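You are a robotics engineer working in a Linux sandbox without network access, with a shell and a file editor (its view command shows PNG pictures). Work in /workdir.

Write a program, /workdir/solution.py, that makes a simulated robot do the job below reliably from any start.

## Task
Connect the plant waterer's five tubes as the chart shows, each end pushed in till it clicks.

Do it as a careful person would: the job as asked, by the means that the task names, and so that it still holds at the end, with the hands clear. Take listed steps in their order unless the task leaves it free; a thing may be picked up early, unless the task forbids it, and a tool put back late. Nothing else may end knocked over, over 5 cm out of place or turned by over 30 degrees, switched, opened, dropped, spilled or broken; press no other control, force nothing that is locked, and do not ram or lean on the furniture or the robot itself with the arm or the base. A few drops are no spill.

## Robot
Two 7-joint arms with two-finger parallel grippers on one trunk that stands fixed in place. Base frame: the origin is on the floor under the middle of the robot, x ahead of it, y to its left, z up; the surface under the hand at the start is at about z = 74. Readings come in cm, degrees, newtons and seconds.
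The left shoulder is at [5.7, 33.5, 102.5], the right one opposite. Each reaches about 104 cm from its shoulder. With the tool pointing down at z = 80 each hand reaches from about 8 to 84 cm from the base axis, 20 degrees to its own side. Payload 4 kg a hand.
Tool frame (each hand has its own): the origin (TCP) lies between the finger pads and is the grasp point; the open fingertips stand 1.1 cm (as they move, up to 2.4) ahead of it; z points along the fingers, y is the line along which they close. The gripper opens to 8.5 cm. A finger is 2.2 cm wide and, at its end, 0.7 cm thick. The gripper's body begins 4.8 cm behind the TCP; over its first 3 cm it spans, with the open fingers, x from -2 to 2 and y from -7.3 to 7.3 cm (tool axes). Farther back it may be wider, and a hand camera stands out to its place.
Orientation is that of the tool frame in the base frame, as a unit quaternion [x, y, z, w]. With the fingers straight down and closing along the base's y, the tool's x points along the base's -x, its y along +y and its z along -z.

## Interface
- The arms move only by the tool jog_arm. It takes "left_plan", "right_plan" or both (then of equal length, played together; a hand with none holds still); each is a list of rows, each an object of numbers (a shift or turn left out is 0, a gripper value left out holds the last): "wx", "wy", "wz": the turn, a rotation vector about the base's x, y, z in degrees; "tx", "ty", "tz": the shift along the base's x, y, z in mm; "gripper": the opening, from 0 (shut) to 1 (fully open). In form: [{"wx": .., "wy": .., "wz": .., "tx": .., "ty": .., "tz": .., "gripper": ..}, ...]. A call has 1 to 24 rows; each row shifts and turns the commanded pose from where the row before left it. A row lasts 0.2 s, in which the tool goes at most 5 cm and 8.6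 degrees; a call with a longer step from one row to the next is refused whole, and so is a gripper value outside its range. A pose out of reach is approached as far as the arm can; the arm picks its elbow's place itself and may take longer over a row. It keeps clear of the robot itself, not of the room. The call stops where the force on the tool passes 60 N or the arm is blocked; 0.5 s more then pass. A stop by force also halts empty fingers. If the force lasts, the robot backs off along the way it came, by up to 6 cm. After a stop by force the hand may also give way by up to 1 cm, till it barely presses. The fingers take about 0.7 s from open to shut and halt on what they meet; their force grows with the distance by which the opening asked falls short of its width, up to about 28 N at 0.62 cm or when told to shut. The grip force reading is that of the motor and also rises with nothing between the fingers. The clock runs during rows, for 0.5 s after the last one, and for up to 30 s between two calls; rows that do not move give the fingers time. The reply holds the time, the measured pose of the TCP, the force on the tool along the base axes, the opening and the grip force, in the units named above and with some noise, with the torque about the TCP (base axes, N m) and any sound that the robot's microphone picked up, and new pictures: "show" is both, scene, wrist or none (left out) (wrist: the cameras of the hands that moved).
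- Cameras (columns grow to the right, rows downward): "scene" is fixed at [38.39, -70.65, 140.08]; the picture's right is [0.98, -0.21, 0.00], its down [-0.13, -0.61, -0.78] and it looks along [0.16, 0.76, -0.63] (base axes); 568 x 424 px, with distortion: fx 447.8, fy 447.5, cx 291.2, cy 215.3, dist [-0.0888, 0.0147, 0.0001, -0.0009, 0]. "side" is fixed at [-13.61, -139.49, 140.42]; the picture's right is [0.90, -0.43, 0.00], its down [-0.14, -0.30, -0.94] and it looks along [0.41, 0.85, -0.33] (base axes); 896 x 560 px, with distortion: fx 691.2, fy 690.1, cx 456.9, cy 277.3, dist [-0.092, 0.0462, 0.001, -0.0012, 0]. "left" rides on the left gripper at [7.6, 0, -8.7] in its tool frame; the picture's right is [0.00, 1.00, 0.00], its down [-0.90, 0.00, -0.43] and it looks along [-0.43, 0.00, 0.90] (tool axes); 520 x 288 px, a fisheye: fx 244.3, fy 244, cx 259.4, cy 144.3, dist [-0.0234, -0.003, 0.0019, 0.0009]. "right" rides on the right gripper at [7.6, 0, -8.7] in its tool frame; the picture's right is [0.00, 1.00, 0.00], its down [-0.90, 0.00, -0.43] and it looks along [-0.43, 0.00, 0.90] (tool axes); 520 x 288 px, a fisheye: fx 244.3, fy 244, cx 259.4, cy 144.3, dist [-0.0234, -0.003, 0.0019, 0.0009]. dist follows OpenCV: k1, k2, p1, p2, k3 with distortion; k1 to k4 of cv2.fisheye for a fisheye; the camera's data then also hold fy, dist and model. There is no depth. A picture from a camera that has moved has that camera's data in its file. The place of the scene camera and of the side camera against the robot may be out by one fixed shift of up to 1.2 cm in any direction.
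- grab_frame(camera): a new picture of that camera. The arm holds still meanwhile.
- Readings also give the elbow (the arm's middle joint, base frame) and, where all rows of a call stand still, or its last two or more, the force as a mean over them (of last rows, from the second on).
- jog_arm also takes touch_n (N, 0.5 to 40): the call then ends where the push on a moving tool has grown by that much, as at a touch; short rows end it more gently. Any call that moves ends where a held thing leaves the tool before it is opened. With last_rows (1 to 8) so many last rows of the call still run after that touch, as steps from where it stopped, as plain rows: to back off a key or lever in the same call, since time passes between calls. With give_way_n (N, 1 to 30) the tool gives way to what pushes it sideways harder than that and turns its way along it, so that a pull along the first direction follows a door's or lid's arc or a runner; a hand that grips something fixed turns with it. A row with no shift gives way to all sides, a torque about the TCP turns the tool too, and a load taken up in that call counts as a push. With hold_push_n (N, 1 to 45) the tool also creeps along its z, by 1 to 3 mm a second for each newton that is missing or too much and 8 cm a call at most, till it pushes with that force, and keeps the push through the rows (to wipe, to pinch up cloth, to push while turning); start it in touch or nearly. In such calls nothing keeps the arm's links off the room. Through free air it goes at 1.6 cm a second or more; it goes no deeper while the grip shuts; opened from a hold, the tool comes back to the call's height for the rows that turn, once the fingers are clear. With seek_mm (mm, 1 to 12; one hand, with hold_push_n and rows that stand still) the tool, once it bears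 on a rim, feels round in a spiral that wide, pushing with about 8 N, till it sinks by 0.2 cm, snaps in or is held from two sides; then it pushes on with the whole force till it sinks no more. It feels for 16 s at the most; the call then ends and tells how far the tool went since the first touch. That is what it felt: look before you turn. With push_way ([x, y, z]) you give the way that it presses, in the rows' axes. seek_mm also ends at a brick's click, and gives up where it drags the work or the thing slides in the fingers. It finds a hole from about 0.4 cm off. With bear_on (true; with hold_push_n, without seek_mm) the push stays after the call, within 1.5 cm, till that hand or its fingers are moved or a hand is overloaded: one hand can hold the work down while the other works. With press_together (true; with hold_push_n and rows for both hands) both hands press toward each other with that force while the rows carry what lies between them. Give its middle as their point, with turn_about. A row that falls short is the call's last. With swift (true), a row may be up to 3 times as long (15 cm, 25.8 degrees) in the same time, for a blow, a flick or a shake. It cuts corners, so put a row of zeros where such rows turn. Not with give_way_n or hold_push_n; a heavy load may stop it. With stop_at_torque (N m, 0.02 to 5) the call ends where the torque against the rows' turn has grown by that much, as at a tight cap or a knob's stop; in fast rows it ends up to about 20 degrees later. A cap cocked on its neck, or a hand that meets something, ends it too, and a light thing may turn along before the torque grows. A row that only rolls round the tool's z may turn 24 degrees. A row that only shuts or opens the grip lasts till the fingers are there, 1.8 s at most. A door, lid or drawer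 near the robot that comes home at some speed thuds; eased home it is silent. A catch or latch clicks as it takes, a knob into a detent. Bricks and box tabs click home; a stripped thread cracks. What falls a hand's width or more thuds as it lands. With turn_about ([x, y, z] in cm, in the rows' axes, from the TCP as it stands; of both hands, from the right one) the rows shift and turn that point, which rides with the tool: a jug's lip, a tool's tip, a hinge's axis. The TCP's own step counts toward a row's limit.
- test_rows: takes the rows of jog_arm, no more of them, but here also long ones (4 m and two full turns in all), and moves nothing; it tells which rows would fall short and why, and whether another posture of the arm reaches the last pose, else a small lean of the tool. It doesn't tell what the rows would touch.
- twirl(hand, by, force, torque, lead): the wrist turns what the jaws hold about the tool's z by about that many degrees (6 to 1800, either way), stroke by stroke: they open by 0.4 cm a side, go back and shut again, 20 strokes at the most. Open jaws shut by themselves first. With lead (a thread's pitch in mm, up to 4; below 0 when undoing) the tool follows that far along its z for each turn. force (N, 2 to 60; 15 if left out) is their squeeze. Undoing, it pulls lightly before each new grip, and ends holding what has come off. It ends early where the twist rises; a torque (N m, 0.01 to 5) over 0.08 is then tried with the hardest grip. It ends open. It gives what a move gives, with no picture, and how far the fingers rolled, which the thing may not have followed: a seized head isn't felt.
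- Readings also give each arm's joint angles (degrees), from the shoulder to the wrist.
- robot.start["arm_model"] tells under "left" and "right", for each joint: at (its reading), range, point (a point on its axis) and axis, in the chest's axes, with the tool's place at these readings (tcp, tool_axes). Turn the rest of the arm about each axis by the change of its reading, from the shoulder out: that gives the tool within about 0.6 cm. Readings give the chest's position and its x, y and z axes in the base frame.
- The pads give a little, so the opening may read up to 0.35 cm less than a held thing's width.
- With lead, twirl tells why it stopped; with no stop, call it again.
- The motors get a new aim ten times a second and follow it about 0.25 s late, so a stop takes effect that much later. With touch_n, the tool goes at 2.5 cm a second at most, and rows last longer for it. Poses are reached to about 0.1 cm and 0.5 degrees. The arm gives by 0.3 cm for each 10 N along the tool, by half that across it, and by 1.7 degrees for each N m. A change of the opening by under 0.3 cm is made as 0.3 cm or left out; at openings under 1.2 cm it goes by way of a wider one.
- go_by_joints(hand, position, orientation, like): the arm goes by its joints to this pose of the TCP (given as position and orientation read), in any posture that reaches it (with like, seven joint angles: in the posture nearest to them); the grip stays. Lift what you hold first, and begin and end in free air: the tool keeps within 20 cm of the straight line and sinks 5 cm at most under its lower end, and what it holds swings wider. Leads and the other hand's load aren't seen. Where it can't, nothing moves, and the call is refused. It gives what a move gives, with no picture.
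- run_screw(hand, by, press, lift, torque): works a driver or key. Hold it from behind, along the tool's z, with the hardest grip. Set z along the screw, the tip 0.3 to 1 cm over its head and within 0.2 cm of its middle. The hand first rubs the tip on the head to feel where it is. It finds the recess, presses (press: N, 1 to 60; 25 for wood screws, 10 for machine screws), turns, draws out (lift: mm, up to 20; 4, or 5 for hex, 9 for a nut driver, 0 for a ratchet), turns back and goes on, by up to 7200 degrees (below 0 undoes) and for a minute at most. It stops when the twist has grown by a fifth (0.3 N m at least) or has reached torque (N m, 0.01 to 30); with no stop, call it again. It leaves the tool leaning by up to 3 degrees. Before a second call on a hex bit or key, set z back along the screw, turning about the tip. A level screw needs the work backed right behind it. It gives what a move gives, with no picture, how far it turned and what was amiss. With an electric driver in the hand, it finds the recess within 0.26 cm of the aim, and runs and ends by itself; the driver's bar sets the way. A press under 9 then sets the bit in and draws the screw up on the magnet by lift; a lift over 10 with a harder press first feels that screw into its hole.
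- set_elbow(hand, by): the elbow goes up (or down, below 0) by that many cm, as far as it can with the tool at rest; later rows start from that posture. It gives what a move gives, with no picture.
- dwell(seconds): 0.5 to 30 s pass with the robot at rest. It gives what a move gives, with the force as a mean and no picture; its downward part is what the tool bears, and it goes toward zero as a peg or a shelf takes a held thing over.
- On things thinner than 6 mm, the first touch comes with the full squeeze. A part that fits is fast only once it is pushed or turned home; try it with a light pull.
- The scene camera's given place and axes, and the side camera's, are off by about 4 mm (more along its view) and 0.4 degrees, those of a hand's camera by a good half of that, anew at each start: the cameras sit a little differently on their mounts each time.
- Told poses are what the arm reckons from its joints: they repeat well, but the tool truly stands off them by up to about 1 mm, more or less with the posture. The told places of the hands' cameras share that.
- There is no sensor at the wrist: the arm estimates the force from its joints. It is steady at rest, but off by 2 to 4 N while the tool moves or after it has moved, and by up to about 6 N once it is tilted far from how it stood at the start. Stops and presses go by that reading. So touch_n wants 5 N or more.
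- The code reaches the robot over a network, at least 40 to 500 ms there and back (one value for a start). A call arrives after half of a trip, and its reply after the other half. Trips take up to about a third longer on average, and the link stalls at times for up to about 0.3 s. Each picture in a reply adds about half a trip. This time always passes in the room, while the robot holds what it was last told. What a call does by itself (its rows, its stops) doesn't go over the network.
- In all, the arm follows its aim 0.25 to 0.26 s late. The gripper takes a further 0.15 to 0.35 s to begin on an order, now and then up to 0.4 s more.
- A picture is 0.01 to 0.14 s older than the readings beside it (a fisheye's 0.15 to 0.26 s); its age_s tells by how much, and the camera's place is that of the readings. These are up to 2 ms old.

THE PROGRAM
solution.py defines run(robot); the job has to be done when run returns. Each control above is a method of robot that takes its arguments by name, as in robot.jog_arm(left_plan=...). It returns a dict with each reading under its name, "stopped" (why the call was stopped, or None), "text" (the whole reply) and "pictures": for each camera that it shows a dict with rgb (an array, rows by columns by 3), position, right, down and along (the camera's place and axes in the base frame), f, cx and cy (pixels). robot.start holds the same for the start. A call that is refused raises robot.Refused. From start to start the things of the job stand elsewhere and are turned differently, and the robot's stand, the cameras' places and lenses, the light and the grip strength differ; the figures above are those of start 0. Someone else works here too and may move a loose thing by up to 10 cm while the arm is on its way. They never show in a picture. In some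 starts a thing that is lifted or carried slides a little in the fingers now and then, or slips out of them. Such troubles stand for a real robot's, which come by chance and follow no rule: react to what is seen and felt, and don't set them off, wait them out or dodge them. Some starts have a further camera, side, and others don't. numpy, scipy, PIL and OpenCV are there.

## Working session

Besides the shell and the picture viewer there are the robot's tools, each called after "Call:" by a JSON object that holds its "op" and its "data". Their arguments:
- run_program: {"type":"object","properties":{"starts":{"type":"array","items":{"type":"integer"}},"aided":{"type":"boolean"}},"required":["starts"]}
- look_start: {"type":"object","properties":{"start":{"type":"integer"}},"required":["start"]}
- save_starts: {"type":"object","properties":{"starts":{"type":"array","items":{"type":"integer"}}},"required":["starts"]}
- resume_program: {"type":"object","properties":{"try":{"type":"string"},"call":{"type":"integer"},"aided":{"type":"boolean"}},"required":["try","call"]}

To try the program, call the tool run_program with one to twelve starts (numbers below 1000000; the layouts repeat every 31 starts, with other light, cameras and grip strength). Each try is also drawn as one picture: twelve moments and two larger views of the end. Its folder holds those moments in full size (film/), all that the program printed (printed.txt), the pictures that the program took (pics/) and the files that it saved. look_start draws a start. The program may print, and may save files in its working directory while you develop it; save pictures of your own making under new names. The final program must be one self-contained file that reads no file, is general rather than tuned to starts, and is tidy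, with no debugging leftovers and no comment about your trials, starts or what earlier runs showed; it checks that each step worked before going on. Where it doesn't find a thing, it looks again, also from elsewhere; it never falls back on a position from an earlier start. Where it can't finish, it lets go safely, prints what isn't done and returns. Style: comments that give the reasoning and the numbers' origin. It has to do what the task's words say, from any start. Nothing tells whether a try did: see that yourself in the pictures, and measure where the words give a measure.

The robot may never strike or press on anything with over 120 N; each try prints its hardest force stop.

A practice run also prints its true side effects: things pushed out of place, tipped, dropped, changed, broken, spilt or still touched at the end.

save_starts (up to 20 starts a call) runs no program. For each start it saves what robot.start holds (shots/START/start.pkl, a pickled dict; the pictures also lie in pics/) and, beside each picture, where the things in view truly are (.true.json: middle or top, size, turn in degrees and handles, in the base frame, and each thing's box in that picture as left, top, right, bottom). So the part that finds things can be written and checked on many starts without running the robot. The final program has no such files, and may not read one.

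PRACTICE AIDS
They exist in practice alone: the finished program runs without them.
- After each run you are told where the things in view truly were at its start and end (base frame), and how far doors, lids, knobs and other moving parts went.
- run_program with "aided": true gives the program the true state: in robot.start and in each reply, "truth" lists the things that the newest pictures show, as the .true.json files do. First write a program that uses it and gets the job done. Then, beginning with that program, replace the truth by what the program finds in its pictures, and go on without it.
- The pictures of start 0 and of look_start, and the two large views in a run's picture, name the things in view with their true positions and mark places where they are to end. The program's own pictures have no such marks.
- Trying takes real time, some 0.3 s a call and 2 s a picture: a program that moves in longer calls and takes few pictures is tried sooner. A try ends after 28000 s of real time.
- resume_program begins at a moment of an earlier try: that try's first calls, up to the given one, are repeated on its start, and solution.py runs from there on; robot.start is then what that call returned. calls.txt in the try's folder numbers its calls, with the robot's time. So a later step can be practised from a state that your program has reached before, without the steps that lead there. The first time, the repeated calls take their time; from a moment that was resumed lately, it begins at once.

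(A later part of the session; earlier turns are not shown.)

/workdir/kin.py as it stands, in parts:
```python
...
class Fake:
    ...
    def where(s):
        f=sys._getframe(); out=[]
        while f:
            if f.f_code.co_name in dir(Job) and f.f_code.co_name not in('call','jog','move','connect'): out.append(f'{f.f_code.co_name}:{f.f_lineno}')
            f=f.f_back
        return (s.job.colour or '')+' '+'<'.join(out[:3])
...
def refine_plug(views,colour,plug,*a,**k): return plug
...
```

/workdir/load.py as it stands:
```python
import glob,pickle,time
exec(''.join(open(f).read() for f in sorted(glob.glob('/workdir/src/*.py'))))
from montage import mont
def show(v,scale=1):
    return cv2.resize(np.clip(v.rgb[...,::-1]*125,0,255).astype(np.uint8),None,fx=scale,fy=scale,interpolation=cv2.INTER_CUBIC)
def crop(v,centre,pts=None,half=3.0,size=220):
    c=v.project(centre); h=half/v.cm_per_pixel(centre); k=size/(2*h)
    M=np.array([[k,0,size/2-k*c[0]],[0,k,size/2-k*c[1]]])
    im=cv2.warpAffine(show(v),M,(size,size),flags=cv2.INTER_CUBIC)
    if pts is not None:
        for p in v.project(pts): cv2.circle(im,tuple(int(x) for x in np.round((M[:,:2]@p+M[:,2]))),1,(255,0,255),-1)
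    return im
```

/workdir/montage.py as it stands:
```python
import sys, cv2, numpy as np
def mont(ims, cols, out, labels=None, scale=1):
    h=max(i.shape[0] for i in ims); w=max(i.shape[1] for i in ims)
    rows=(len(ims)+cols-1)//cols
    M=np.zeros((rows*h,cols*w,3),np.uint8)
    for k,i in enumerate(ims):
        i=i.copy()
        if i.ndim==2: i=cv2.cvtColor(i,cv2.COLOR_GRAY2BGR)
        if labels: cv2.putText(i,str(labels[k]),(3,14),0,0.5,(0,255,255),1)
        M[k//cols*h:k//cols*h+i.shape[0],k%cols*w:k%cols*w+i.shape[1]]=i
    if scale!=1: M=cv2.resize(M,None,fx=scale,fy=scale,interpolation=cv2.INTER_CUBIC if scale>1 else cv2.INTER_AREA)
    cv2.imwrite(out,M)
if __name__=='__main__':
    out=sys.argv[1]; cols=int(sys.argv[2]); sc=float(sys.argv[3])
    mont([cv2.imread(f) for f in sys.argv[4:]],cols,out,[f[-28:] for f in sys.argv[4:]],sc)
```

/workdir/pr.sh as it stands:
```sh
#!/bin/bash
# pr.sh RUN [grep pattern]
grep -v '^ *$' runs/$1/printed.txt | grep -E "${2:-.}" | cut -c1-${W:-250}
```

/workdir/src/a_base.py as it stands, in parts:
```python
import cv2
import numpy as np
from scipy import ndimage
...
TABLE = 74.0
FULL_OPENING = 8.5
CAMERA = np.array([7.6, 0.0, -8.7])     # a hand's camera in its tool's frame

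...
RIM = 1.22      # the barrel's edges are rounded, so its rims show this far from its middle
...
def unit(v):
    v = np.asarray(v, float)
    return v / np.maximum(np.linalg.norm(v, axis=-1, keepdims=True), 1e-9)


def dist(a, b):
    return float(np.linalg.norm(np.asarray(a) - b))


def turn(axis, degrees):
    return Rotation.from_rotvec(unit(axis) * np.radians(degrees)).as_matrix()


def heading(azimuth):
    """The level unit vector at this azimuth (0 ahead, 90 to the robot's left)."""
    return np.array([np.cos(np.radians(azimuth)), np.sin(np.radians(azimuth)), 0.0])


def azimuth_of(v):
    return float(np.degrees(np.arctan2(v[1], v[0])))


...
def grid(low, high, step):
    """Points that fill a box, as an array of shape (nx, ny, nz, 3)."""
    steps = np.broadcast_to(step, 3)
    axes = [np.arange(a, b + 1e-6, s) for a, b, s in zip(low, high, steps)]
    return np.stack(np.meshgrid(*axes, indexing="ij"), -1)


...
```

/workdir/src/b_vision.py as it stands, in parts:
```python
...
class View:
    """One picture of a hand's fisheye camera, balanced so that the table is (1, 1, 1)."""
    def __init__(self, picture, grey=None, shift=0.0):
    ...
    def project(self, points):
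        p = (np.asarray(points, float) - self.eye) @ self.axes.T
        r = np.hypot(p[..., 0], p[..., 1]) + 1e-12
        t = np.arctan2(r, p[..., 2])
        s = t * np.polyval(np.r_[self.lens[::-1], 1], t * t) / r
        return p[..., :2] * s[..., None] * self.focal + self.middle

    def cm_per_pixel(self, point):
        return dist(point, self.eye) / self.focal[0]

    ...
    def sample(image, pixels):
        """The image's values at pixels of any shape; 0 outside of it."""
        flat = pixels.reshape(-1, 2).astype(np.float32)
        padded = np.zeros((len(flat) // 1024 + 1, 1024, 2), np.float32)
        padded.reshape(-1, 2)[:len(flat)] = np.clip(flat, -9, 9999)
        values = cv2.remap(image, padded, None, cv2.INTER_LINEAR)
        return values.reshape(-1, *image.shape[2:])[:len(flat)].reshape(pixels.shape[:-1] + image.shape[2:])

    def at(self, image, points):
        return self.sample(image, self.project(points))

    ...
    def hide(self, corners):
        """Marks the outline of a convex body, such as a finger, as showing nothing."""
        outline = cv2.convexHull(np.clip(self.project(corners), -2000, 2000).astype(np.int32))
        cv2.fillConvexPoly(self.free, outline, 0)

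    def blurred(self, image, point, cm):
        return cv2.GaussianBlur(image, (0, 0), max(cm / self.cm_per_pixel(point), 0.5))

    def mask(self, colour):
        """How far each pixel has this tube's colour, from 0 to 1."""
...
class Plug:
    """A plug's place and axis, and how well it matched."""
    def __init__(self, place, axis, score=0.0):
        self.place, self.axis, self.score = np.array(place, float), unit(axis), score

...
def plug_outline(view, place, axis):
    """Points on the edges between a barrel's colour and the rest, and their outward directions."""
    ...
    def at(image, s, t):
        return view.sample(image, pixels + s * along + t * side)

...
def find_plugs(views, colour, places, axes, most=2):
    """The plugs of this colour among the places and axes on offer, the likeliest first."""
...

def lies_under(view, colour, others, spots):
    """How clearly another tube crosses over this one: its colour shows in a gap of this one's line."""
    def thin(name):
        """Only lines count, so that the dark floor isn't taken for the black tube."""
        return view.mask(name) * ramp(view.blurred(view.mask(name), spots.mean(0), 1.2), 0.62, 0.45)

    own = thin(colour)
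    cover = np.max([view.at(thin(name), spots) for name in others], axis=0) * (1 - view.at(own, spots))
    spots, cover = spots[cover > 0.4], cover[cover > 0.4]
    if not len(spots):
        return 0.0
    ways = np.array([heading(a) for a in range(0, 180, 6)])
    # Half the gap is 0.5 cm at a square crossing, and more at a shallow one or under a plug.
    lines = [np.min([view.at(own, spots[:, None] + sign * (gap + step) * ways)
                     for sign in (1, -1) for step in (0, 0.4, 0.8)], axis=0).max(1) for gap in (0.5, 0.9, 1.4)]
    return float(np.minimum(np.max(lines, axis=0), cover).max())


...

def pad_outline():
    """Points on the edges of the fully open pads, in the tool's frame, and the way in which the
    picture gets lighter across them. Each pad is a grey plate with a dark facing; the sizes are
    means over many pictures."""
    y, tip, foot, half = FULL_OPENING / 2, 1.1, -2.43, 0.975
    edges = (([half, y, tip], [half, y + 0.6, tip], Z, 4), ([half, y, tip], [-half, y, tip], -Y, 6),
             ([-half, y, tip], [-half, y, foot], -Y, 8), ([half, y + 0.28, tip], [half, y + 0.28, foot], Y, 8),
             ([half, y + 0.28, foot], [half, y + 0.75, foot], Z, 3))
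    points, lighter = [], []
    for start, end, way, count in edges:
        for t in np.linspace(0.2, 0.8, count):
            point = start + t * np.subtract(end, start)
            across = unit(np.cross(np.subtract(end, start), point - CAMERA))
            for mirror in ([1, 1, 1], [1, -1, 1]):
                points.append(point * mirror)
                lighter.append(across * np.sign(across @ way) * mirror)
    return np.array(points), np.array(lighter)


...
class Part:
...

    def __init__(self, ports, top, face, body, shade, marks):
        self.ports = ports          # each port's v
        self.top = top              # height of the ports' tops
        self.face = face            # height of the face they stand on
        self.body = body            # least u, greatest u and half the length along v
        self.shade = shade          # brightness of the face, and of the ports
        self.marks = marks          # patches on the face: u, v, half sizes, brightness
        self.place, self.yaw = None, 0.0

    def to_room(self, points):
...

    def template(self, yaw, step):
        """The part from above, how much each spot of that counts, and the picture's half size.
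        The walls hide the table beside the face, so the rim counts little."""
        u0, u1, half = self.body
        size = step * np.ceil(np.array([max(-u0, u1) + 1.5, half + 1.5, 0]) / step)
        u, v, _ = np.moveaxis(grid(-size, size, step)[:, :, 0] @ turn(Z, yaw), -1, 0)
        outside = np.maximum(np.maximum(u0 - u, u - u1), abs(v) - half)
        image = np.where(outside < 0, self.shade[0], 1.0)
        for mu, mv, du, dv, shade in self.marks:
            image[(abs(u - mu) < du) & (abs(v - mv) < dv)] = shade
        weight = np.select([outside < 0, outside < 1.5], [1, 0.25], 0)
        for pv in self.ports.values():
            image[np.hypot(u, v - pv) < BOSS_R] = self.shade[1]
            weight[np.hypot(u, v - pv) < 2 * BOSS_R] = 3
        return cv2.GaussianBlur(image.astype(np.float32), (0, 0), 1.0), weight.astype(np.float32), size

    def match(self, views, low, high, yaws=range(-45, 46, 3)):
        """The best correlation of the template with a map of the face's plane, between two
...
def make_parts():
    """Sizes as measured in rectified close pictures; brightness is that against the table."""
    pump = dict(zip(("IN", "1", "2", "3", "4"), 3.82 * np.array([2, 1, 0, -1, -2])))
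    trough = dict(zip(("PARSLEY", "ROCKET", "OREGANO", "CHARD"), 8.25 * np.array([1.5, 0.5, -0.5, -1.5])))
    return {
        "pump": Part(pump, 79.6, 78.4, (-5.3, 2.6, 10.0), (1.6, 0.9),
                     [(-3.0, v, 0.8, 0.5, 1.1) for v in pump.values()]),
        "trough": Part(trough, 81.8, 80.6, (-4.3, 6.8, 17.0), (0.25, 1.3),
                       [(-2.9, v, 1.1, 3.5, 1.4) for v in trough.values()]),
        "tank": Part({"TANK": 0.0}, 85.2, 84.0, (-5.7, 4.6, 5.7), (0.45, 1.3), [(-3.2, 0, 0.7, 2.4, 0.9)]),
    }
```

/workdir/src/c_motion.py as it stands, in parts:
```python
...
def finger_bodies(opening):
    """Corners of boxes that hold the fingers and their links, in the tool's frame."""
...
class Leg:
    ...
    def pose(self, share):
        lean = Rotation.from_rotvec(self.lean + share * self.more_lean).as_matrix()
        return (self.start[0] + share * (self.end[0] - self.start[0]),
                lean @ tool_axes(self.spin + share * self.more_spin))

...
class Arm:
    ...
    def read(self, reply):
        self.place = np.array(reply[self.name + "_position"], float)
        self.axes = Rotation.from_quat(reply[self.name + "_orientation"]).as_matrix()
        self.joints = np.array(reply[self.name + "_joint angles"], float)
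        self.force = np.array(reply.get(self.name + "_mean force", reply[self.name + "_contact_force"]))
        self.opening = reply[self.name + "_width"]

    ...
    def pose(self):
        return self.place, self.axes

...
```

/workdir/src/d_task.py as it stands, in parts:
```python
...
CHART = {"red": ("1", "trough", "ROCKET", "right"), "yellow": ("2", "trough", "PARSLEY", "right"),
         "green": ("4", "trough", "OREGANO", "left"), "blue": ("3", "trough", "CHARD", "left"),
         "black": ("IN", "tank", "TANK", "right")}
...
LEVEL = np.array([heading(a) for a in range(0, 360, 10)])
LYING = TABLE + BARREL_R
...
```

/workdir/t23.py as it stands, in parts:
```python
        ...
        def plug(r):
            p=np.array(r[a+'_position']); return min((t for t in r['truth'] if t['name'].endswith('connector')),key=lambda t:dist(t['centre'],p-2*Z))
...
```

```bash
cd /workdir && grep -h "pushed" runs/015_*/printed.txt | grep -o '(.*)' | sort | uniq -c; for d in runs/015_*; do grep -h "pushed" $d/printed.txt | grep -v '(0, 0).* 1 \[' | sed "s|^|${d#runs/015_} |"; done | cut -c1-150; grep -h "NEW" runs/015_*/printed.txt | awk '{print $4,$5,$6}' | cut -d[ -f1 | sort | uniq -c
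```

```text
      2 (-0.3, 0)
     93 (0, 0)
      6 (0.3, 0)
start0 [346 588s] pushed right (0, 0) [-0.14  0.04 -0.22] [-1.7 -0.2 -0.2] 1.36 0 [0.11 0.05 1.58]
start0 [348 592s] pushed right (0.3, 0) [-0.22 -0.03 -0.2 ] [ 0.2  0.9 -1. ] 1.36 0 [0.13 0.02 1.59]
start0 [350 596s] pushed right (-0.3, 0) [ 0.32  0.01 -1.06] [-0.7  0.9  0.4] 1.36 1 [ 0.18 -0.01  1.6 ]
start10 [70 116s] pushed right (0, 0) [ 0.25  0.09 -1.09] [2.9 1.3 5.2] 1.4 0 [0.26 0.12 1.3 ]
start10 [72 120s] pushed right (0.3, 0) [-0.33 -0.17 -1.08] [3.9 1.9 4.1] 1.4 0 [0.31 0.17 1.28]
start13 [346 623s] pushed left (0, 0) [-0.03 -0.03 -0.07] [-1.8 -1.9  2.6] 1.39 0 [0.29 0.   1.65]
start13 [348 626s] pushed left (0.3, 0) [-0.34 -0.03 -0.05] [-1.7 -1.4  3.3] 1.39 0 [0.29 0.   1.68]
start13 [350 630s] pushed left (-0.3, 0) [ 0.26  0.07 -0.99] [-1.8 -1.6  4.1] 1.39 1 [ 0.34 -0.    1.72]
start15 [208 392s] pushed left (0, 0) [ 0.09  0.01 -0.04] [-1.7  1.5  2.6] 1.4 0 [0.08 0.14 1.92]
start15 [210 397s] pushed left (0.3, 0) [-0.04  0.07 -0.94] [2.2 0.6 1.9] 1.4 1 [0.06 0.08 1.93]
start15 [281 526s] pushed right (0, 0) [ 0.02  0.06 -0.72] [-0.8 -0.1 -2. ] 1.35 0 [ 0.17 -0.03  1.99]
start15 [283 530s] pushed right (0.3, 0) [ 0.   -0.23 -0.96] [-0.4  0.9  0.4] 1.35 1 [ 0.15 -0.05  1.94]
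start6 [208 351s] pushed left (0, 0) [-0.13  0.02 -0.07] [-3.1  2.8  1.3] 1.39 0 [0.12 0.   1.88]
start6 [210 355s] pushed left (0.3, 0) [-0.18  0.02 -0.91] [-0.3  2.   0.6] 1.39 1 [ 0.1  -0.    1.95]
     12 drip pump 
     12 herb trough 
      8 mini funnel 
      8 neck brush 
     11 pot holder 
     11 sealed water tank
```

```bash
cd /workdir && cat > t27.py <<'EOF'
# things that jump while no hand is near
import sys,pickle,numpy as np
np.set_printoptions(precision=1,suppress=True,linewidth=200)
for run in sys.argv[1:]:
    log=pickle.load(open(run+'/log.pkl','rb')); last={}
    for i,(n,k,r) in enumerate(log):
        for t in r.get('truth',[]):
            if 'connector' in t['name'] or 'centre' not in t: continue
            c=np.array(t['centre']); o=last.get(t['name'])
            if o is not None and np.linalg.norm(c-o[0])>(0.6) and ('tube' not in t['name'] or (c[2]<75.2 and o[0][2]<75.2)) and t['name'] not in('dip tube','pot holder'):
                print(run[5:],i,r['time_s'],t['name'],o,c,r.get('left_position'),r.get('right_position'))
            last[t['name']]=(c,i)
EOF
python t27.py runs/015_* runs/011_* runs/010_* | cut -c1-200 | head -30; python - <<'EOF'
import pickle
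log=pickle.load(open('/workdir/runs/015_start0/log.pkl','rb'))
for i in (0,12,100): print(i,log[i][0],[t['name'] for t in log[i][2]['truth']])
print([t for t in log[100][2]['truth'] if 'tube' not in t['name']])
EOF
```

```text
015_start10 71 117.3 drip pump (array([39.2, -7.3, 76.8]), 70) [38.6 -7.5 76.8] [51.41, 1.89, 85.75] [39.22, -7.55, 82.17]
010_start6 72 149.5 herb trough (array([ 58.8, -10.2,  79.6]), 71) [ 58.6 -10.8  79.6] [56.58, -3.28, 83.65] [44.62, -2.1, 103.15]
0 start ['blue tube', 'blue tube connector', 'blue tube connector', 'black tube', 'black tube connector', 'black tube connector', 'green tube', 'green tube connector', 'green tube connector', 'red tube', 'red tube connector', 'red tube connector', 'yellow tube', 'yellow tube connector', 'yellow tube connector', 'dip tube']
12 grab_frame ['blue tube', 'blue tube connector', 'blue tube connector', 'black tube', 'black tube connector', 'black tube connector', 'green tube', 'green tube connector', 'green tube connector', 'red tube', 'red tube connector', 'red tube connector', 'yellow tube', 'yellow tube connector', 'yellow tube connector', 'drip pump']
100 jog_arm ['blue tube', 'blue tube connector', 'blue tube connector', 'black tube', 'black tube connector', 'black tube connector', 'green tube', 'green tube connector', 'green tube connector', 'red tube', 'red tube connector', 'red tube connector', 'yellow tube', 'yellow tube connector', 'yellow tube connector', 'drip pump']
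[{'name': 'drip pump', 'centre': [48.7, -1.2, 76.8], 'size': [20.0, 8.0, 5.6], 'yaw': -92.0, 'tilt': 0, 'foot_top_z': [74.0, 79.6]}]
```

```bash
cd /workdir && W=220 ./pr.sh 015_start10 'hanging|close|between|viewed'; python - <<'EOF'
import re,glob,numpy as np
np.set_printoptions(precision=2,suppress=True,linewidth=200)
def vecs(l): return [np.array(x.split(),float) for x in re.findall(r'\[([-0-9. ]+)\]',l.split('] ',1)[1]) ]
D=[];D2=[]
for f in sorted(glob.glob('runs/015_*/printed.txt')):
    L=open(f).read().split('\n'); E=[]
    for j,l in enumerate(L):
        if '] took' in l:
            v=vecs(l); e=v[-1]-v[-2]; c=[x for x in L[j-3:j] if '] close' in x][0]; n=int(re.search(r'\] (\d) \[',c).group(1))
            D.append(np.r_[e@[0.82,0,-0.57],e@[0.57,0,0.82],n]); E.append(e@[0.82,0,-0.57])
    print(f[5:16],np.array(E))
D=np.array(D); print(len(D),D.mean(0),D.std(0)); print(D[D[:,2]==2])
EOF
```

```text
[30 60s] viewed l [ 45.59  10.63 112.48] F[-0.3 -1.1 -0.4] w8.52 q[ -42   27  -75   88   -4   66 -118] | r [ 40.75  -0.3  121.34] F[0.3 2.1 2.7] w1.4 q[  9  23 -79  73  53  95 -76] [-0.28 -0.07  1.97]
[30 60s] hanging [ 50.    0.  102.5] 0.98 [ 49.47   4.1  102.2 ] [-0.32  0.06 -0.95] 1.0 true [ 49.6   4.2 102.3]
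[34 63s] close 1.0 [ 49.49   4.23 102.34] 4 [ 49.48   4.19 102.28] [-0.32  0.05 -0.95] 1.0 true [0.12 0.01 0.02]
[37 67s] between [0.02 0.02 0.02] 0.96 true [0.12 0.01 0.02]
[47 89s] viewed l [ 49.79   9.81 117.56] F[-0.2 -0.7 -0.9] w1.4 q[  12   34  -44   43   26  112 -144] | r [ 40.94  -2.52 112.52] F[-0.1  2.9  3.6] w8.52 q[ -1  15 -75  96  50  71 100] [-0.01  0.02  1.86]
[47 89s] hanging [ 51.38   2.38 102.5 ] 0.96 [ 48.61   1.51 102.09] [-0.02  0.29 -0.96] 0.98 true [ 48.4   1.7 102.4]
[51 93s] close 1.0 [ 48.89   1.74 102.21] 4 [ 48.83   1.75 102.08] [-0.02  0.29 -0.96] 0.55 true [-0.43 -0.05  0.32]
[54 96s] between [-0.11 -0.06  0.03] 0.54 true [-0.43 -0.05  0.32]
015_start0/ [ 0.07  0.06 -0.05  0.11 -0.01 -0.09  0.03 -0.02  0.28 -0.01]
015_start1/ []
015_start10 [-0.01  0.33]
015_start11 [ 0.08 -0.13  0.14 -0.23 -0.07 -0.11 -0.06 -0.19 -0.23  0.09]
015_start12 [-0.02  0.02  0.06  0.05  0.05 -0.02  0.1   0.03  0.12 -0.  ]
015_start13 [-0.02  0.06 -0.   -0.09 -0.03  0.    0.07 -0.1  -0.03  0.14]
015_start15 [ 0.12 -0.04 -0.01 -0.02  0.07 -0.11 -0.11 -0.16 -0.06  0.01]
015_start16 [-0.04 -0.07  0.12 -0.04 -0.01  0.1   0.02  0.05  0.03  0.17]
015_start2/ [ 0.18 -0.06  0.11 -0.1   0.    0.11 -0.07  0.07  0.06  0.03]
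015_start5/ [-0.1  -0.2  -0.15 -0.11  0.02 -0.08]
015_start6/ [-0.09 -0.15 -0.13 -0.05 -0.04 -0.1   0.08  0.1   0.02  0.22]
015_start8/ [ 0.02 -0.24 -0.2  -0.15 -0.04  0.06]
94 [-0.01  0.01  3.98] [0.11 0.08 0.21]
[[-0.01  0.15  2.  ]]
```

```bash
cd /workdir && python - <<'EOF'
import pickle,numpy as np
log=pickle.load(open('runs/015_start10/log.pkl','rb'))
for i in range(40,57):
    n,k,r=log[i]
    print(i,r['time_s'],n[:5],[(t['centre'],t['tilt']) for t in r['truth'] if t['name']=='yellow tube connector'],r.get('right_position'),[round(p['age_s'],2) for p in r.get('pictures',{}).values()])
EOF
grep -h "\] close" runs/015_*/printed.txt | sed 's/.*\] \([0-9.]*\) true.*/\1/' | sort -n | tr '\n' ' '; echo; grep -h "\] between" runs/015_*/printed.txt | sed 's/.*\] \([0-9.]*\) true.*/\1/' | sort -n | head -20| tr '\n' ' '; grep -h mount runs/015_start10/printed.txt
```

```text
40 72.8 jog_a [([51.8, 1.7, 102.1], 19), ([49.8, 9.9, 115.8], 37)] [39.99, 1.38, 107.49] []
41 74.4 jog_a [([49.0, 1.7, 102.4], 17), ([49.8, 9.9, 115.8], 37)] [35.36, -7.03, 114.54] []
42 84.1 go_by [([48.4, 1.7, 102.4], 17), ([49.8, 9.9, 115.7], 37)] [40.32, 5.43, 112.51] []
43 85.2 jog_a [([48.4, 1.7, 102.4], 17), ([49.8, 9.9, 115.7], 37)] [40.21, 5.43, 112.5] []
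44 87.8 dwell [([48.4, 1.7, 102.4], 17), ([49.8, 9.9, 115.7], 37)] [40.22, 5.43, 112.5] []
0.55 0.63 0.64 0.66 0.77 0.77 0.8 0.84 0.84 0.84 0.87 0.87 0.88 0.88 0.88 0.9 0.9 0.9 0.91 0.91 0.92 0.92 0.93 0.93 0.93 0.93 0.94 0.94 0.95 0.95 0.95 0.95 0.95 0.96 0.96 0.96 0.97 0.97 0.97 0.97 0.98 0.98 0.98 0.98 0.98 0.98 0.98 0.98 0.98 0.98 0.98 0.98 0.98 0.98 0.98 0.98 0.98 0.98 0.98 0.98 0.98 0.98 0.98 0.98 0.98 0.98 0.98 0.98 0.99 0.99 0.99 0.99 0.99 0.99 0.99 0.99 0.99 0.99 1.0 1.0 1.0 1.0 1.0 1.0 1.0 1.0 1.0 1.0 1.0 1.0 1.0 1.0 1.0 1.0 
0.54 0.58 0.66 0.68 0.74 0.75 0.78 0.79 0.8 0.81 0.82 0.83 0.83 0.83 0.83 0.84 0.84 0.84 0.84 0.85 [8 6s] mount [ 0.24  0.1  -0.48] 0.89
[8 6s] mount [-0.02  0.17  0.05] 0.98Traceback (most recent call last):
  File "<stdin>", line 5, in <module>
KeyError: 'time_s'
```

```bash
cd /workdir && cat > t28.py <<'EOF'
# per-view fits of a hanging plug against the truth
from load import *
import re,sys
np.set_printoptions(precision=2,suppress=True,linewidth=200)
def views_of(run):
    log=pickle.load(open(f'runs/{run}/log.pkl','rb')); txt=open(f'runs/{run}/printed.txt').read()
    M=[np.array(m.split(),float) for m in re.findall(r'mount \[(.*?)\]',txt)]; mount=dict(zip(('left','right'),M))
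    last=log[0][2]; grey={}; out={}
    for i,(n,k,r) in enumerate(log):
        if 'left_position' in r: last=r
        if n=='grab_frame':
            a=k['camera']; A=Rotation.from_quat(last[a+'_orientation']).as_matrix(); p=np.array(last[a+'_position'])
            if a not in grey: grey[a]=View(r['pictures'][a]).grey
            def make(r=r,a=a,A=A,p=p,w=last[a+'_width']):
                v=View(r['pictures'][a],grey[a],A@mount[a])
                for c in finger_bodies(w): v.hide(p+c@A.T)
                v.pose=(p,A); v.truth=r.get('truth',[]); v.hand=a; v.opening=w
                return v
            out[i]=make
    return log,txt,out
if __name__=='__main__':
    log,txt,V=views_of(sys.argv[1]); col=sys.argv[2]; ims=[]
    for i in eval(sys.argv[3]):
        if i not in V: continue
        v=V[i](); t=min((t for t in v.truth if t['name']==col+' tube connector'),key=lambda t:t['centre'][2]); c=np.array(t['centre'])
        ax=eval(sys.argv[4]); ray=unit(c-v.eye); F=np.column_stack([ray,unit(np.cross(ray,Z)),np.cross(ray,unit(np.cross(ray,Z)))])
        p=refine_plug([v],col,Plug(c,ax),(0.02,1,1),0.1,F)
        print(i,c,t['tilt'],'off',(p.place-c)@F,p.score,'dist',dist(c,v.eye),'ray',ray)
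        ims.append(crop(v,c,plug_outline(v,c,unit(ax))[0]))
    mont(ims,5,'tmp/a.png',['']*len(ims),1)
EOF
python t28.py 015_start10 yellow 'range(44,56)' '[-0.02,0.29,-0.96]'
```

```text
45 [ 48.4   1.7 102.4] 17 off [0.   0.17 0.16] 0.96875 dist 23.423259833699582 ray [ 0.83 -0.12 -0.55]
47 [ 48.4   1.7 102.4] 17 off [0.   0.25 0.12] 0.96875 dist 23.17091597140972 ray [ 0.8   0.22 -0.56]
49 [ 48.4   1.7 102.4] 17 off [ 0.    0.22 -0.06] 1.0 dist 18.76476467511438 ray [ 0.81  0.42 -0.42]
51 [ 48.4   1.7 102.4] 17 off [ 0.   -0.06  0.03] 0.96875 dist 18.691902250076506 ray [ 0.84  0.03 -0.54]
54 [ 48.4   1.7 102.4] 17 off [ 0.    0.13 -0.05] 0.96875 dist 12.390227137887393 ray [ 0.93  0.17 -0.32]
```

```bash
cd /workdir && cat > t29.py <<'EOF'
from t28 import *
for run in sys.argv[1:]:
    run=run.split('/')[-1]; log,txt,V=views_of(run); R=[]
    trips=[b[2]['time_s']-a[2]['time_s']-0.2*len(b[1].get('left_plan') or b[1].get('right_plan'))-0.5 for a,b in zip(log,log[1:]) if b[0]=='jog_arm' and 'time_s' in a[2] and a[0]=='jog_arm']
    for m in re.finditer(r'\[(\d+) \d+s\] between',txt):
        j=int(m.group(1)); idx=[j-9,j-7,j-5,j-3,j]
        line=[l for l in txt.split('\n') if l.startswith(f'[{j-3} ') and 'close' in l][0]
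        vs=[np.array(x.split(),float) for x in re.findall(r'\[([-0-9. ]+)\]',line.split('] ',1)[1])]
        if not all(i in V for i in idx): continue
        row=[]
        for i in idx:
            v=V[i](); t=min((t for t in v.truth if 'connector' in t['name']),key=lambda t:dist(t['centre'],vs[1])); c=np.array(t['centre'])
            ray=unit(c-v.eye); F=np.column_stack([ray,unit(np.cross(ray,Z)),np.cross(ray,unit(np.cross(ray,Z)))])
            p=refine_plug([v],t['name'].split()[0],Plug(c,vs[2]),(0.02,1,1),0.1,F); row.append(((p.place-c)@F)[1])
        R.append(row)
    R=np.array(R)
    if len(R): print(run,'trip %.2f'%np.percentile(trips,20),'far diff',(R[:,0]-R[:,1]).mean().round(2),'close diff',R[:,2]-R[:,3])
EOF
python t29.py runs/015_*
```

```text
015_start0 trip 0.10 far diff -0.04 close diff [ 0.07  0.07  0.04  0.11  0.02 -0.06  0.04  0.02  0.17  0.06]
015_start10 trip 0.10 far diff -0.07 close diff [0.02 0.28]
015_start11 trip 0.40 far diff 0.02 close diff [ 0.04 -0.06  0.07 -0.09  0.01 -0.01  0.06 -0.02 -0.08  0.06]
015_start12 trip 0.10 far diff -0.03 close diff [-0.01  0.06  0.01  0.11  0.03  0.01  0.05  0.14  0.1   0.03]
015_start13 trip 0.10 far diff 0.01 close diff [-0.05  0.11  0.01  0.01  0.03 -0.02  0.04 -0.    0.01  0.09]
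015_start15 trip 0.20 far diff -0.02 close diff [ 0.07 -0.03 -0.02  0.02  0.06 -0.02  0.04 -0.02 -0.01  0.03]
015_start16 trip 0.00 far diff -0.04 close diff [ 0.04 -0.01  0.08  0.02 -0.01  0.09  0.05  0.08  0.13  0.03]
015_start2 trip 0.10 far diff -0.04 close diff [ 0.13  0.06  0.    0.03  0.04  0.03 -0.03  0.02  0.05  0.02]
015_start5 trip 0.30 far diff 0.02 close diff [ 0.01 -0.05 -0.    0.03  0.04 -0.  ]
015_start6 trip 0.10 far diff -0.02 close diff [-0.02 -0.08 -0.04 -0.03  0.04 -0.02  0.04  0.13  0.04  0.13]
015_start8 trip 0.00 far diff 0.0 close diff [-0.05 -0.1  -0.12 -0.02  0.04  0.12]
```

```bash
cd /workdir && python - <<'EOF'
p='src/b_vision.py'; s=open(p).read()
s=s.replace('''def lies_under(''','''def tail_score(view, colour, plug):
    """How clearly a thin line runs on from a plug's cone, followed for 8 cm; about 1 for a tube.
    Leaves and other things of a plug's colour and size have none."""
    step = 0.5 / view.cm_per_pixel(plug.place)
    spot, beyond = view.project(plug.place - np.outer([2.2, 3.2], plug.axis))
    angle, contrast, lines = azimuth_of(beyond - spot), view.contrast(colour), []
    for _ in range(16):
        angles = angle + np.arange(-20, 21, 4)
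        ways = np.array([heading(a)[:2] for a in angles]) * step
        spots = spot + np.array([1, 2])[:, None, None] * ways
        beside = [view.sample(contrast, spots + 1.3 * sign * ways[:, ::-1] * [1, -1]) for sign in (1, -1)]
        line = np.minimum(view.sample(contrast, spots) - np.maximum(*beside), 1.2).mean(0)
        best = np.argmax(line - 0.004 * abs(angles - angle))    # straight on under a crossing tube
        spot, angle = spots[0, best], angles[best]
        lines.append(np.clip(line[best], 0, 1))
    return float(np.mean(lines))


def lies_under(''')
open(p,'w').write(s)
EOF
cat > t30.py <<'EOF'
from t28 import *
import glob
TP=[];FP=[]
for run in sys.argv[1:]:
    run=run.split('/')[-1]; log,txt,V=views_of(run)
    P=np.array(re.search(r'pump [0-9.]+ \[(.*?)\]',txt).group(1).split(),float); todo=list(CHART)
    for m in re.finditer(r'\[(\d+) \d+s\] (found|DONE (\w+))',txt):
        if m.group(3): todo.remove(m.group(3)); continue
        v=V[int(m.group(1))](); side=1 if v.hand=='left' else -1
        middle=P*[1,1,0]+[0,20*side,LYING]; places=grid(middle-[22,16,0],middle+[18,16,0],0.15).reshape(-1,3)
        for c in todo:
            T=[t['centre'] for t in v.truth if t['name']==c+' tube connector']
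            for p in find_plugs([v],c,places,LEVEL,4):
                ok=T and min(dist(t,p.place) for t in T)<0.9
                (TP if ok else FP).append((round(p.score,2),round(tail_score(v,c,p),2),c,run[4:],int(m.group(1)),tuple((p.place-P)[:2].round())))
print(len(TP),'lowest true',*sorted(TP,key=lambda t:t[0])[:5],*sorted(TP,key=lambda t:t[1])[:6],sep='\n')
print(len(FP),'highest false',*sorted(FP,key=lambda t:-t[0])[:6],*sorted(FP,key=lambda t:-t[0]-0.5*t[1])[:6],sep='\n')
EOF
python t30.py runs/015_* | sed 's/np.float64//g'; W=900 ./pr.sh 015_start1 found | sed 's/array//g' | grep -o '{[^{]*}$'; W=1200 ./pr.sh 015_start10 found | grep -o '{[^{]*}$'
```

```text
180
lowest true
(0.61, 0.0, 'blue', 'start0', 149, ((12.0), (34.0)))
(0.71, 1.0, 'black', 'start11', 288, ((4.0), (26.0)))
(0.73, 1.0, 'black', 'start11', 288, ((4.0), (22.0)))
(0.75, 1.0, 'black', 'start11', 218, ((4.0), (26.0)))
(0.84, 1.0, 'black', 'start11', 218, ((3.0), (22.0)))
(0.61, 0.0, 'blue', 'start0', 149, ((12.0), (34.0)))
(1.0, 0.89, 'yellow', 'start1', 12, ((-3.0), (-23.0)))
(1.0, 0.97, 'yellow', 'start15', 12, ((-8.0), (-25.0)))
(1.0, 0.97, 'yellow', 'start15', 80, ((-8.0), (-25.0)))
(0.99, 0.99, 'blue', 'start8', 151, ((13.0), (34.0)))
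(1.0, 1.0, 'red', 'start0', 12, ((-1.0), (-15.0)))
228
highest false
(0.92, 0.16, 'black', 'start11', 149, ((-20.0), (15.0)))
(0.92, 0.23, 'black', 'start8', 81, ((-20.0), (-12.0)))
(0.91, 0.63, 'black', 'start13', 218, ((-19.0), (15.0)))
(0.9, 0.76, 'black', 'start13', 149, ((-19.0), (14.0)))
(0.87, 0.55, 'black', 'start13', 80, ((-19.0), (-12.0)))
(0.86, 1.0, 'red', 'start16', 12, ((-19.0), (-12.0)))
(0.86, 1.0, 'red', 'start16', 12, ((-19.0), (-12.0)))
(0.84, 1.0, 'black', 'start13', 80, ((-19.0), (-9.0)))
(0.84, 1.0, 'red', 'start16', 80, ((-19.0), (-12.0)))
(0.81, 1.0, 'black', 'start13', 218, ((-5.0), (19.0)))
(0.81, 0.98, 'black', 'start13', 12, ((-19.0), (-9.0)))
(0.8, 1.0, 'green', 'start15', 149, ((-21.0), (17.0)))
{'red': 0.5956048369407654, 'yellow': 0.8062425255775452, 'black': 0.5112541317939758}
{'red': 0.8901335000991821, 'yellow': 0.15843252837657928, 'black': 0.9374946355819702}
```

```bash
cd /workdir && cat > t31.py <<'EOF'
from t28 import *
for run in sys.argv[1:]:
    run=run.split('/')[-1]; log,txt,V=views_of(run); parts=make_parts()
    for n in parts:
        m=re.search(n+r' ([0-9.]+) \[(.*?)\] (\S+)',txt); parts[n].place=np.array(m.group(2).split(),float); parts[n].yaw=float(m.group(3))
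    out=[]
    for m in list(re.finditer(r'\[(\d+) \d+s\] found',txt))[2:]:
        v=V[int(m.group(1))]()
        for n in('pump','trough'):
            p=parts[n]; s,pl,y=p.match([v],p.place[:2]-12,p.place[:2]+12); out.append(f'{n[0]} {s:.2f}/{dist(pl,p.place):.1f}')
    print(run,*out)
    out=[]
    for m,col in zip(re.finditer(r'\[(\d+) \d+s\] over',txt),re.findall(r'DONE (\w+)',txt)):
        j=int(m.group(1))
        for i,n in((j+2,'pump'),(j+3,CHART[col][1])):
            p=parts[n]; s,pl,y=p.match([V[i]()],p.place[:2]-12,p.place[:2]+12); out.append(f'{n[:2]} {s:.2f}/{dist(pl,p.place):.1f}')
    print('     low',*out)
EOF
timeout 500 python t31.py runs/015_start{0,2,11,13}
```

```text
015_start0 p 0.60/0.2 t 0.54/11.9 p 0.58/0.2 t 0.53/11.9 p 0.56/0.3 t 0.52/11.9
     low pu 0.61/0.2 tr 0.73/0.3 pu 0.49/0.1 tr 0.70/8.2 pu 0.49/0.4 tr 0.73/0.1 pu 0.49/0.4 tr 0.55/0.3 pu 0.49/0.4 ta 0.66/0.6
015_start2 p 0.60/0.3 t 0.53/12.0 p 0.57/0.4 t 0.51/11.9 p 0.56/0.4 t 0.46/12.3
     low pu 0.65/0.5 tr 0.74/0.4 pu 0.52/0.8 tr 0.74/0.4 pu 0.50/1.0 tr 0.69/0.4 pu 0.52/0.8 tr 0.75/0.4 pu 0.52/0.4 ta 0.64/0.3
015_start11 p 0.57/0.5 t 0.52/12.8 p 0.57/0.5 t 0.52/11.4 p 0.56/0.5 t 0.50/12.8
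     low pu 0.60/0.6 tr 0.77/0.4 pu 0.49/0.6 tr 0.71/0.4 pu 0.53/0.4 tr 0.69/0.2 pu 0.53/0.4 tr 0.73/0.5 pu 0.50/0.6 ta 0.69/0.3
015_start13 p 0.46/1.1 t 0.49/11.7 p 0.51/1.1 t 0.51/11.7 p 0.49/1.1 t 0.50/11.7
     low pu 0.50/0.9 tr 0.74/0.4 pu 0.44/0.9 tr 0.72/8.2 pu 0.44/0.6 tr 0.70/0.4 pu 0.44/1.1 ta 0.65/0.0 pu 0.44/0.6 tr 0.50/0.4
```

```bash
cd /workdir && python - <<'EOF'
p='src/b_vision.py'; s=open(p).read()
s=s.replace('''def tail_score(''','''def shows(view, colour, plug):
    """Whether the plug's colour is where its barrel should be."""
    side = unit(np.cross(plug.axis, plug.place - view.eye))
    spots = np.array([plug.place + s * plug.axis + t * side for s in (-0.7, 0, 0.7) for t in (-0.3, 0, 0.3)])
    return view.at(view.mask(colour), spots).mean() > 0.5


def slide_of(views, colour, plugs):
    """How far a held plug sits ahead of where it is reckoned to be, going by the front rim of its
    barrel. plugs gives the reckoned plug for each view."""
    slides, falls = np.arange(-1.2, 1.21, 0.05), 0
    for view, plug in zip(views, plugs):
        side = unit(np.cross(plug.axis, plug.place - view.eye))
        rim = plug.place + RIM * plug.axis + 0.55 * np.cross(plug.axis, side) + np.outer(slides, plug.axis)
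        for t in (-0.4, 0.4):
            on, off = (view.at(view.contrast(colour), rim + t * side + s * plug.axis) for s in (-0.12, 0.12))
            falls = falls + np.clip(on - off, -1, 1) * view.at(view.mask(colour), rim - 0.4 * plug.axis)
    return float(np.average(slides, weights=np.maximum(falls - 0.7 * falls.max(), 0) + 1e-9))


def tail_score(''')
s=s.replace('''def pad_outline(''','''def clutter(view, points, parts):
    """How far each point may lie in some thing other than the parts, from 0 to 1. A point that is
    seen against bare table is in free air."""
    rgb = cv2.GaussianBlur(view.rgb, (0, 0), 1.0)
    light = rgb.mean(-1)
    things = ((np.ptp(rgb, axis=-1) > 0.3 * (light + 0.1)) | (light > 1.4) | (light < 0.4)).astype(np.float32)
    middle = points.reshape(-1, 3).mean(0)
    size = int(2.2 / view.cm_per_pixel(middle * [1, 1, 0] + TABLE * Z)) | 1     # wider than a plug
    things = cv2.morphologyEx(things, cv2.MORPH_OPEN, cv2.getStructuringElement(cv2.MORPH_ELLIPSE, (size, size)))
    bare = view.at(view.blurred((1 - things) * view.free, middle, 0.7), points)
    # What lies behind a point doesn't count if it is one of the parts, or the floor beyond the
    # table's edge.
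    ground = view.eye + (points - view.eye) * ((TABLE - view.eye[2]) / (points[..., 2:] - view.eye[2]))
    rays = np.linspace(points, ground, 10)
    known = np.min([part.gap(rays).min(0) for part in parts.values()], axis=0) < 1.2
    return np.where(known | (ground[..., 0] < parts["pump"].place[0] - NEAR_EDGE), 0, 1 - bare)


def pad_outline(''')
s=s.replace('''    def __init__(self, ports, top, face, body, shade, marks):''','''    def __init__(self, ports, top, face, body, shade, marks, plants=None):''')
s=s.replace('''        self.place, self.yaw = None, 0.0
''','''        self.boxes = [([body[0], -body[2], TABLE - 9], [body[1], body[2], face])] + ([plants] if plants else [])
        self.place, self.yaw = None, 0.0
''')
s=s.replace('''    def template(self''','''    def gap(self, points):
        """How far points are from the part; below 0 inside it."""
        own = (points - self.place * [1, 1, 0]) @ turn(Z, self.yaw)
        beyond = np.array([np.maximum(low - own, own - high) for low, high in self.boxes])
        return (np.linalg.norm(np.maximum(beyond, 0), axis=-1) + np.minimum(beyond.max(-1), 0)).min(0)

    def template(self''')
s=s.replace('''[(-2.9, v, 1.1, 3.5, 1.4) for v in trough.values()]),''','''[(-2.9, v, 1.1, 3.5, 1.4) for v in trough.values()], ([2, -15, TABLE], [6.9, 15, 85.3])),''')
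open(p,'w').write(s)
p='src/a_base.py'; s=open(p).read()
s=s.replace('''FULL_OPENING = 8.5
''','''NEAR_EDGE = 13.0    # the table's edge is some 15 cm before the pump's ports; this keeps inside it
FULL_OPENING = 8.5
''')
s=s.replace("import cv2\n","import time\n\nimport cv2\n")
open(p,'w').write(s)
EOF
cat > t32.py <<'EOF'
from t28 import *
E=[]
for run in sys.argv[1:]:
    run=run.split('/')[-1]; log,txt,V=views_of(run); out=[]
    for m,col in zip(re.finditer(r'\[(\d+) \d+s\] over',txt),re.findall(r'DONE (\w+)',txt)+['yellow']):
        j=int(m.group(1))
        for k in(0,1):
            vs=[V[j+2+k+3*i]() for i in range(3)]; took=[l for l in txt[:m.start()].split('\n') if f'] took {vs[0].hand[0]}' in l][-1]
            h,t=[np.array(x.split(),float) for x in re.findall(r'\[([-0-9. ]+)\]',took)[-2:]]; ax=np.array([0.574,0,0.819])
            r=[slide_of(vs,col,[Plug(v.pose[0]+v.pose[1]@(h-d*ax),v.pose[1]@ax) for v in vs])-d for d in(0,0.7,-0.7)]
            out.append(f'{col[:3]} {r[0]:.2f}({(t-h)@ax:.2f})'); E.append(r+[(t-h)@ax])
    if 'start10' in run or 'start13' in run or 'start0' in run: print(run,*out)
E=np.array(E); print(E.mean(0),E.std(0),abs(E).max(0))
EOF
python t32.py runs/015_*
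```

```text
015_start0 red 0.03(-0.10) red -0.03(0.00) yel 0.03(-0.05) yel 0.16(0.11) blu -0.02(0.03) blu -0.04(0.01) gre -0.04(0.05) gre -0.10(-0.00) bla -0.10(-0.12) bla -0.07(0.03)
015_start10 yel -0.12(-0.22) yel -0.04(-0.08)
015_start13 red -0.02(-0.15) red -0.10(-0.10) yel -0.08(-0.08) yel 0.03(-0.01) blu -0.17(-0.07) blu -0.08(0.03) bla -0.06(-0.03) bla -0.13(0.03) gre -0.10(0.00) gre -0.15(-0.07)
[-0.04 -0.04 -0.04  0.01] [0.08 0.08 0.08 0.08] [0.24 0.24 0.24 0.23]
```

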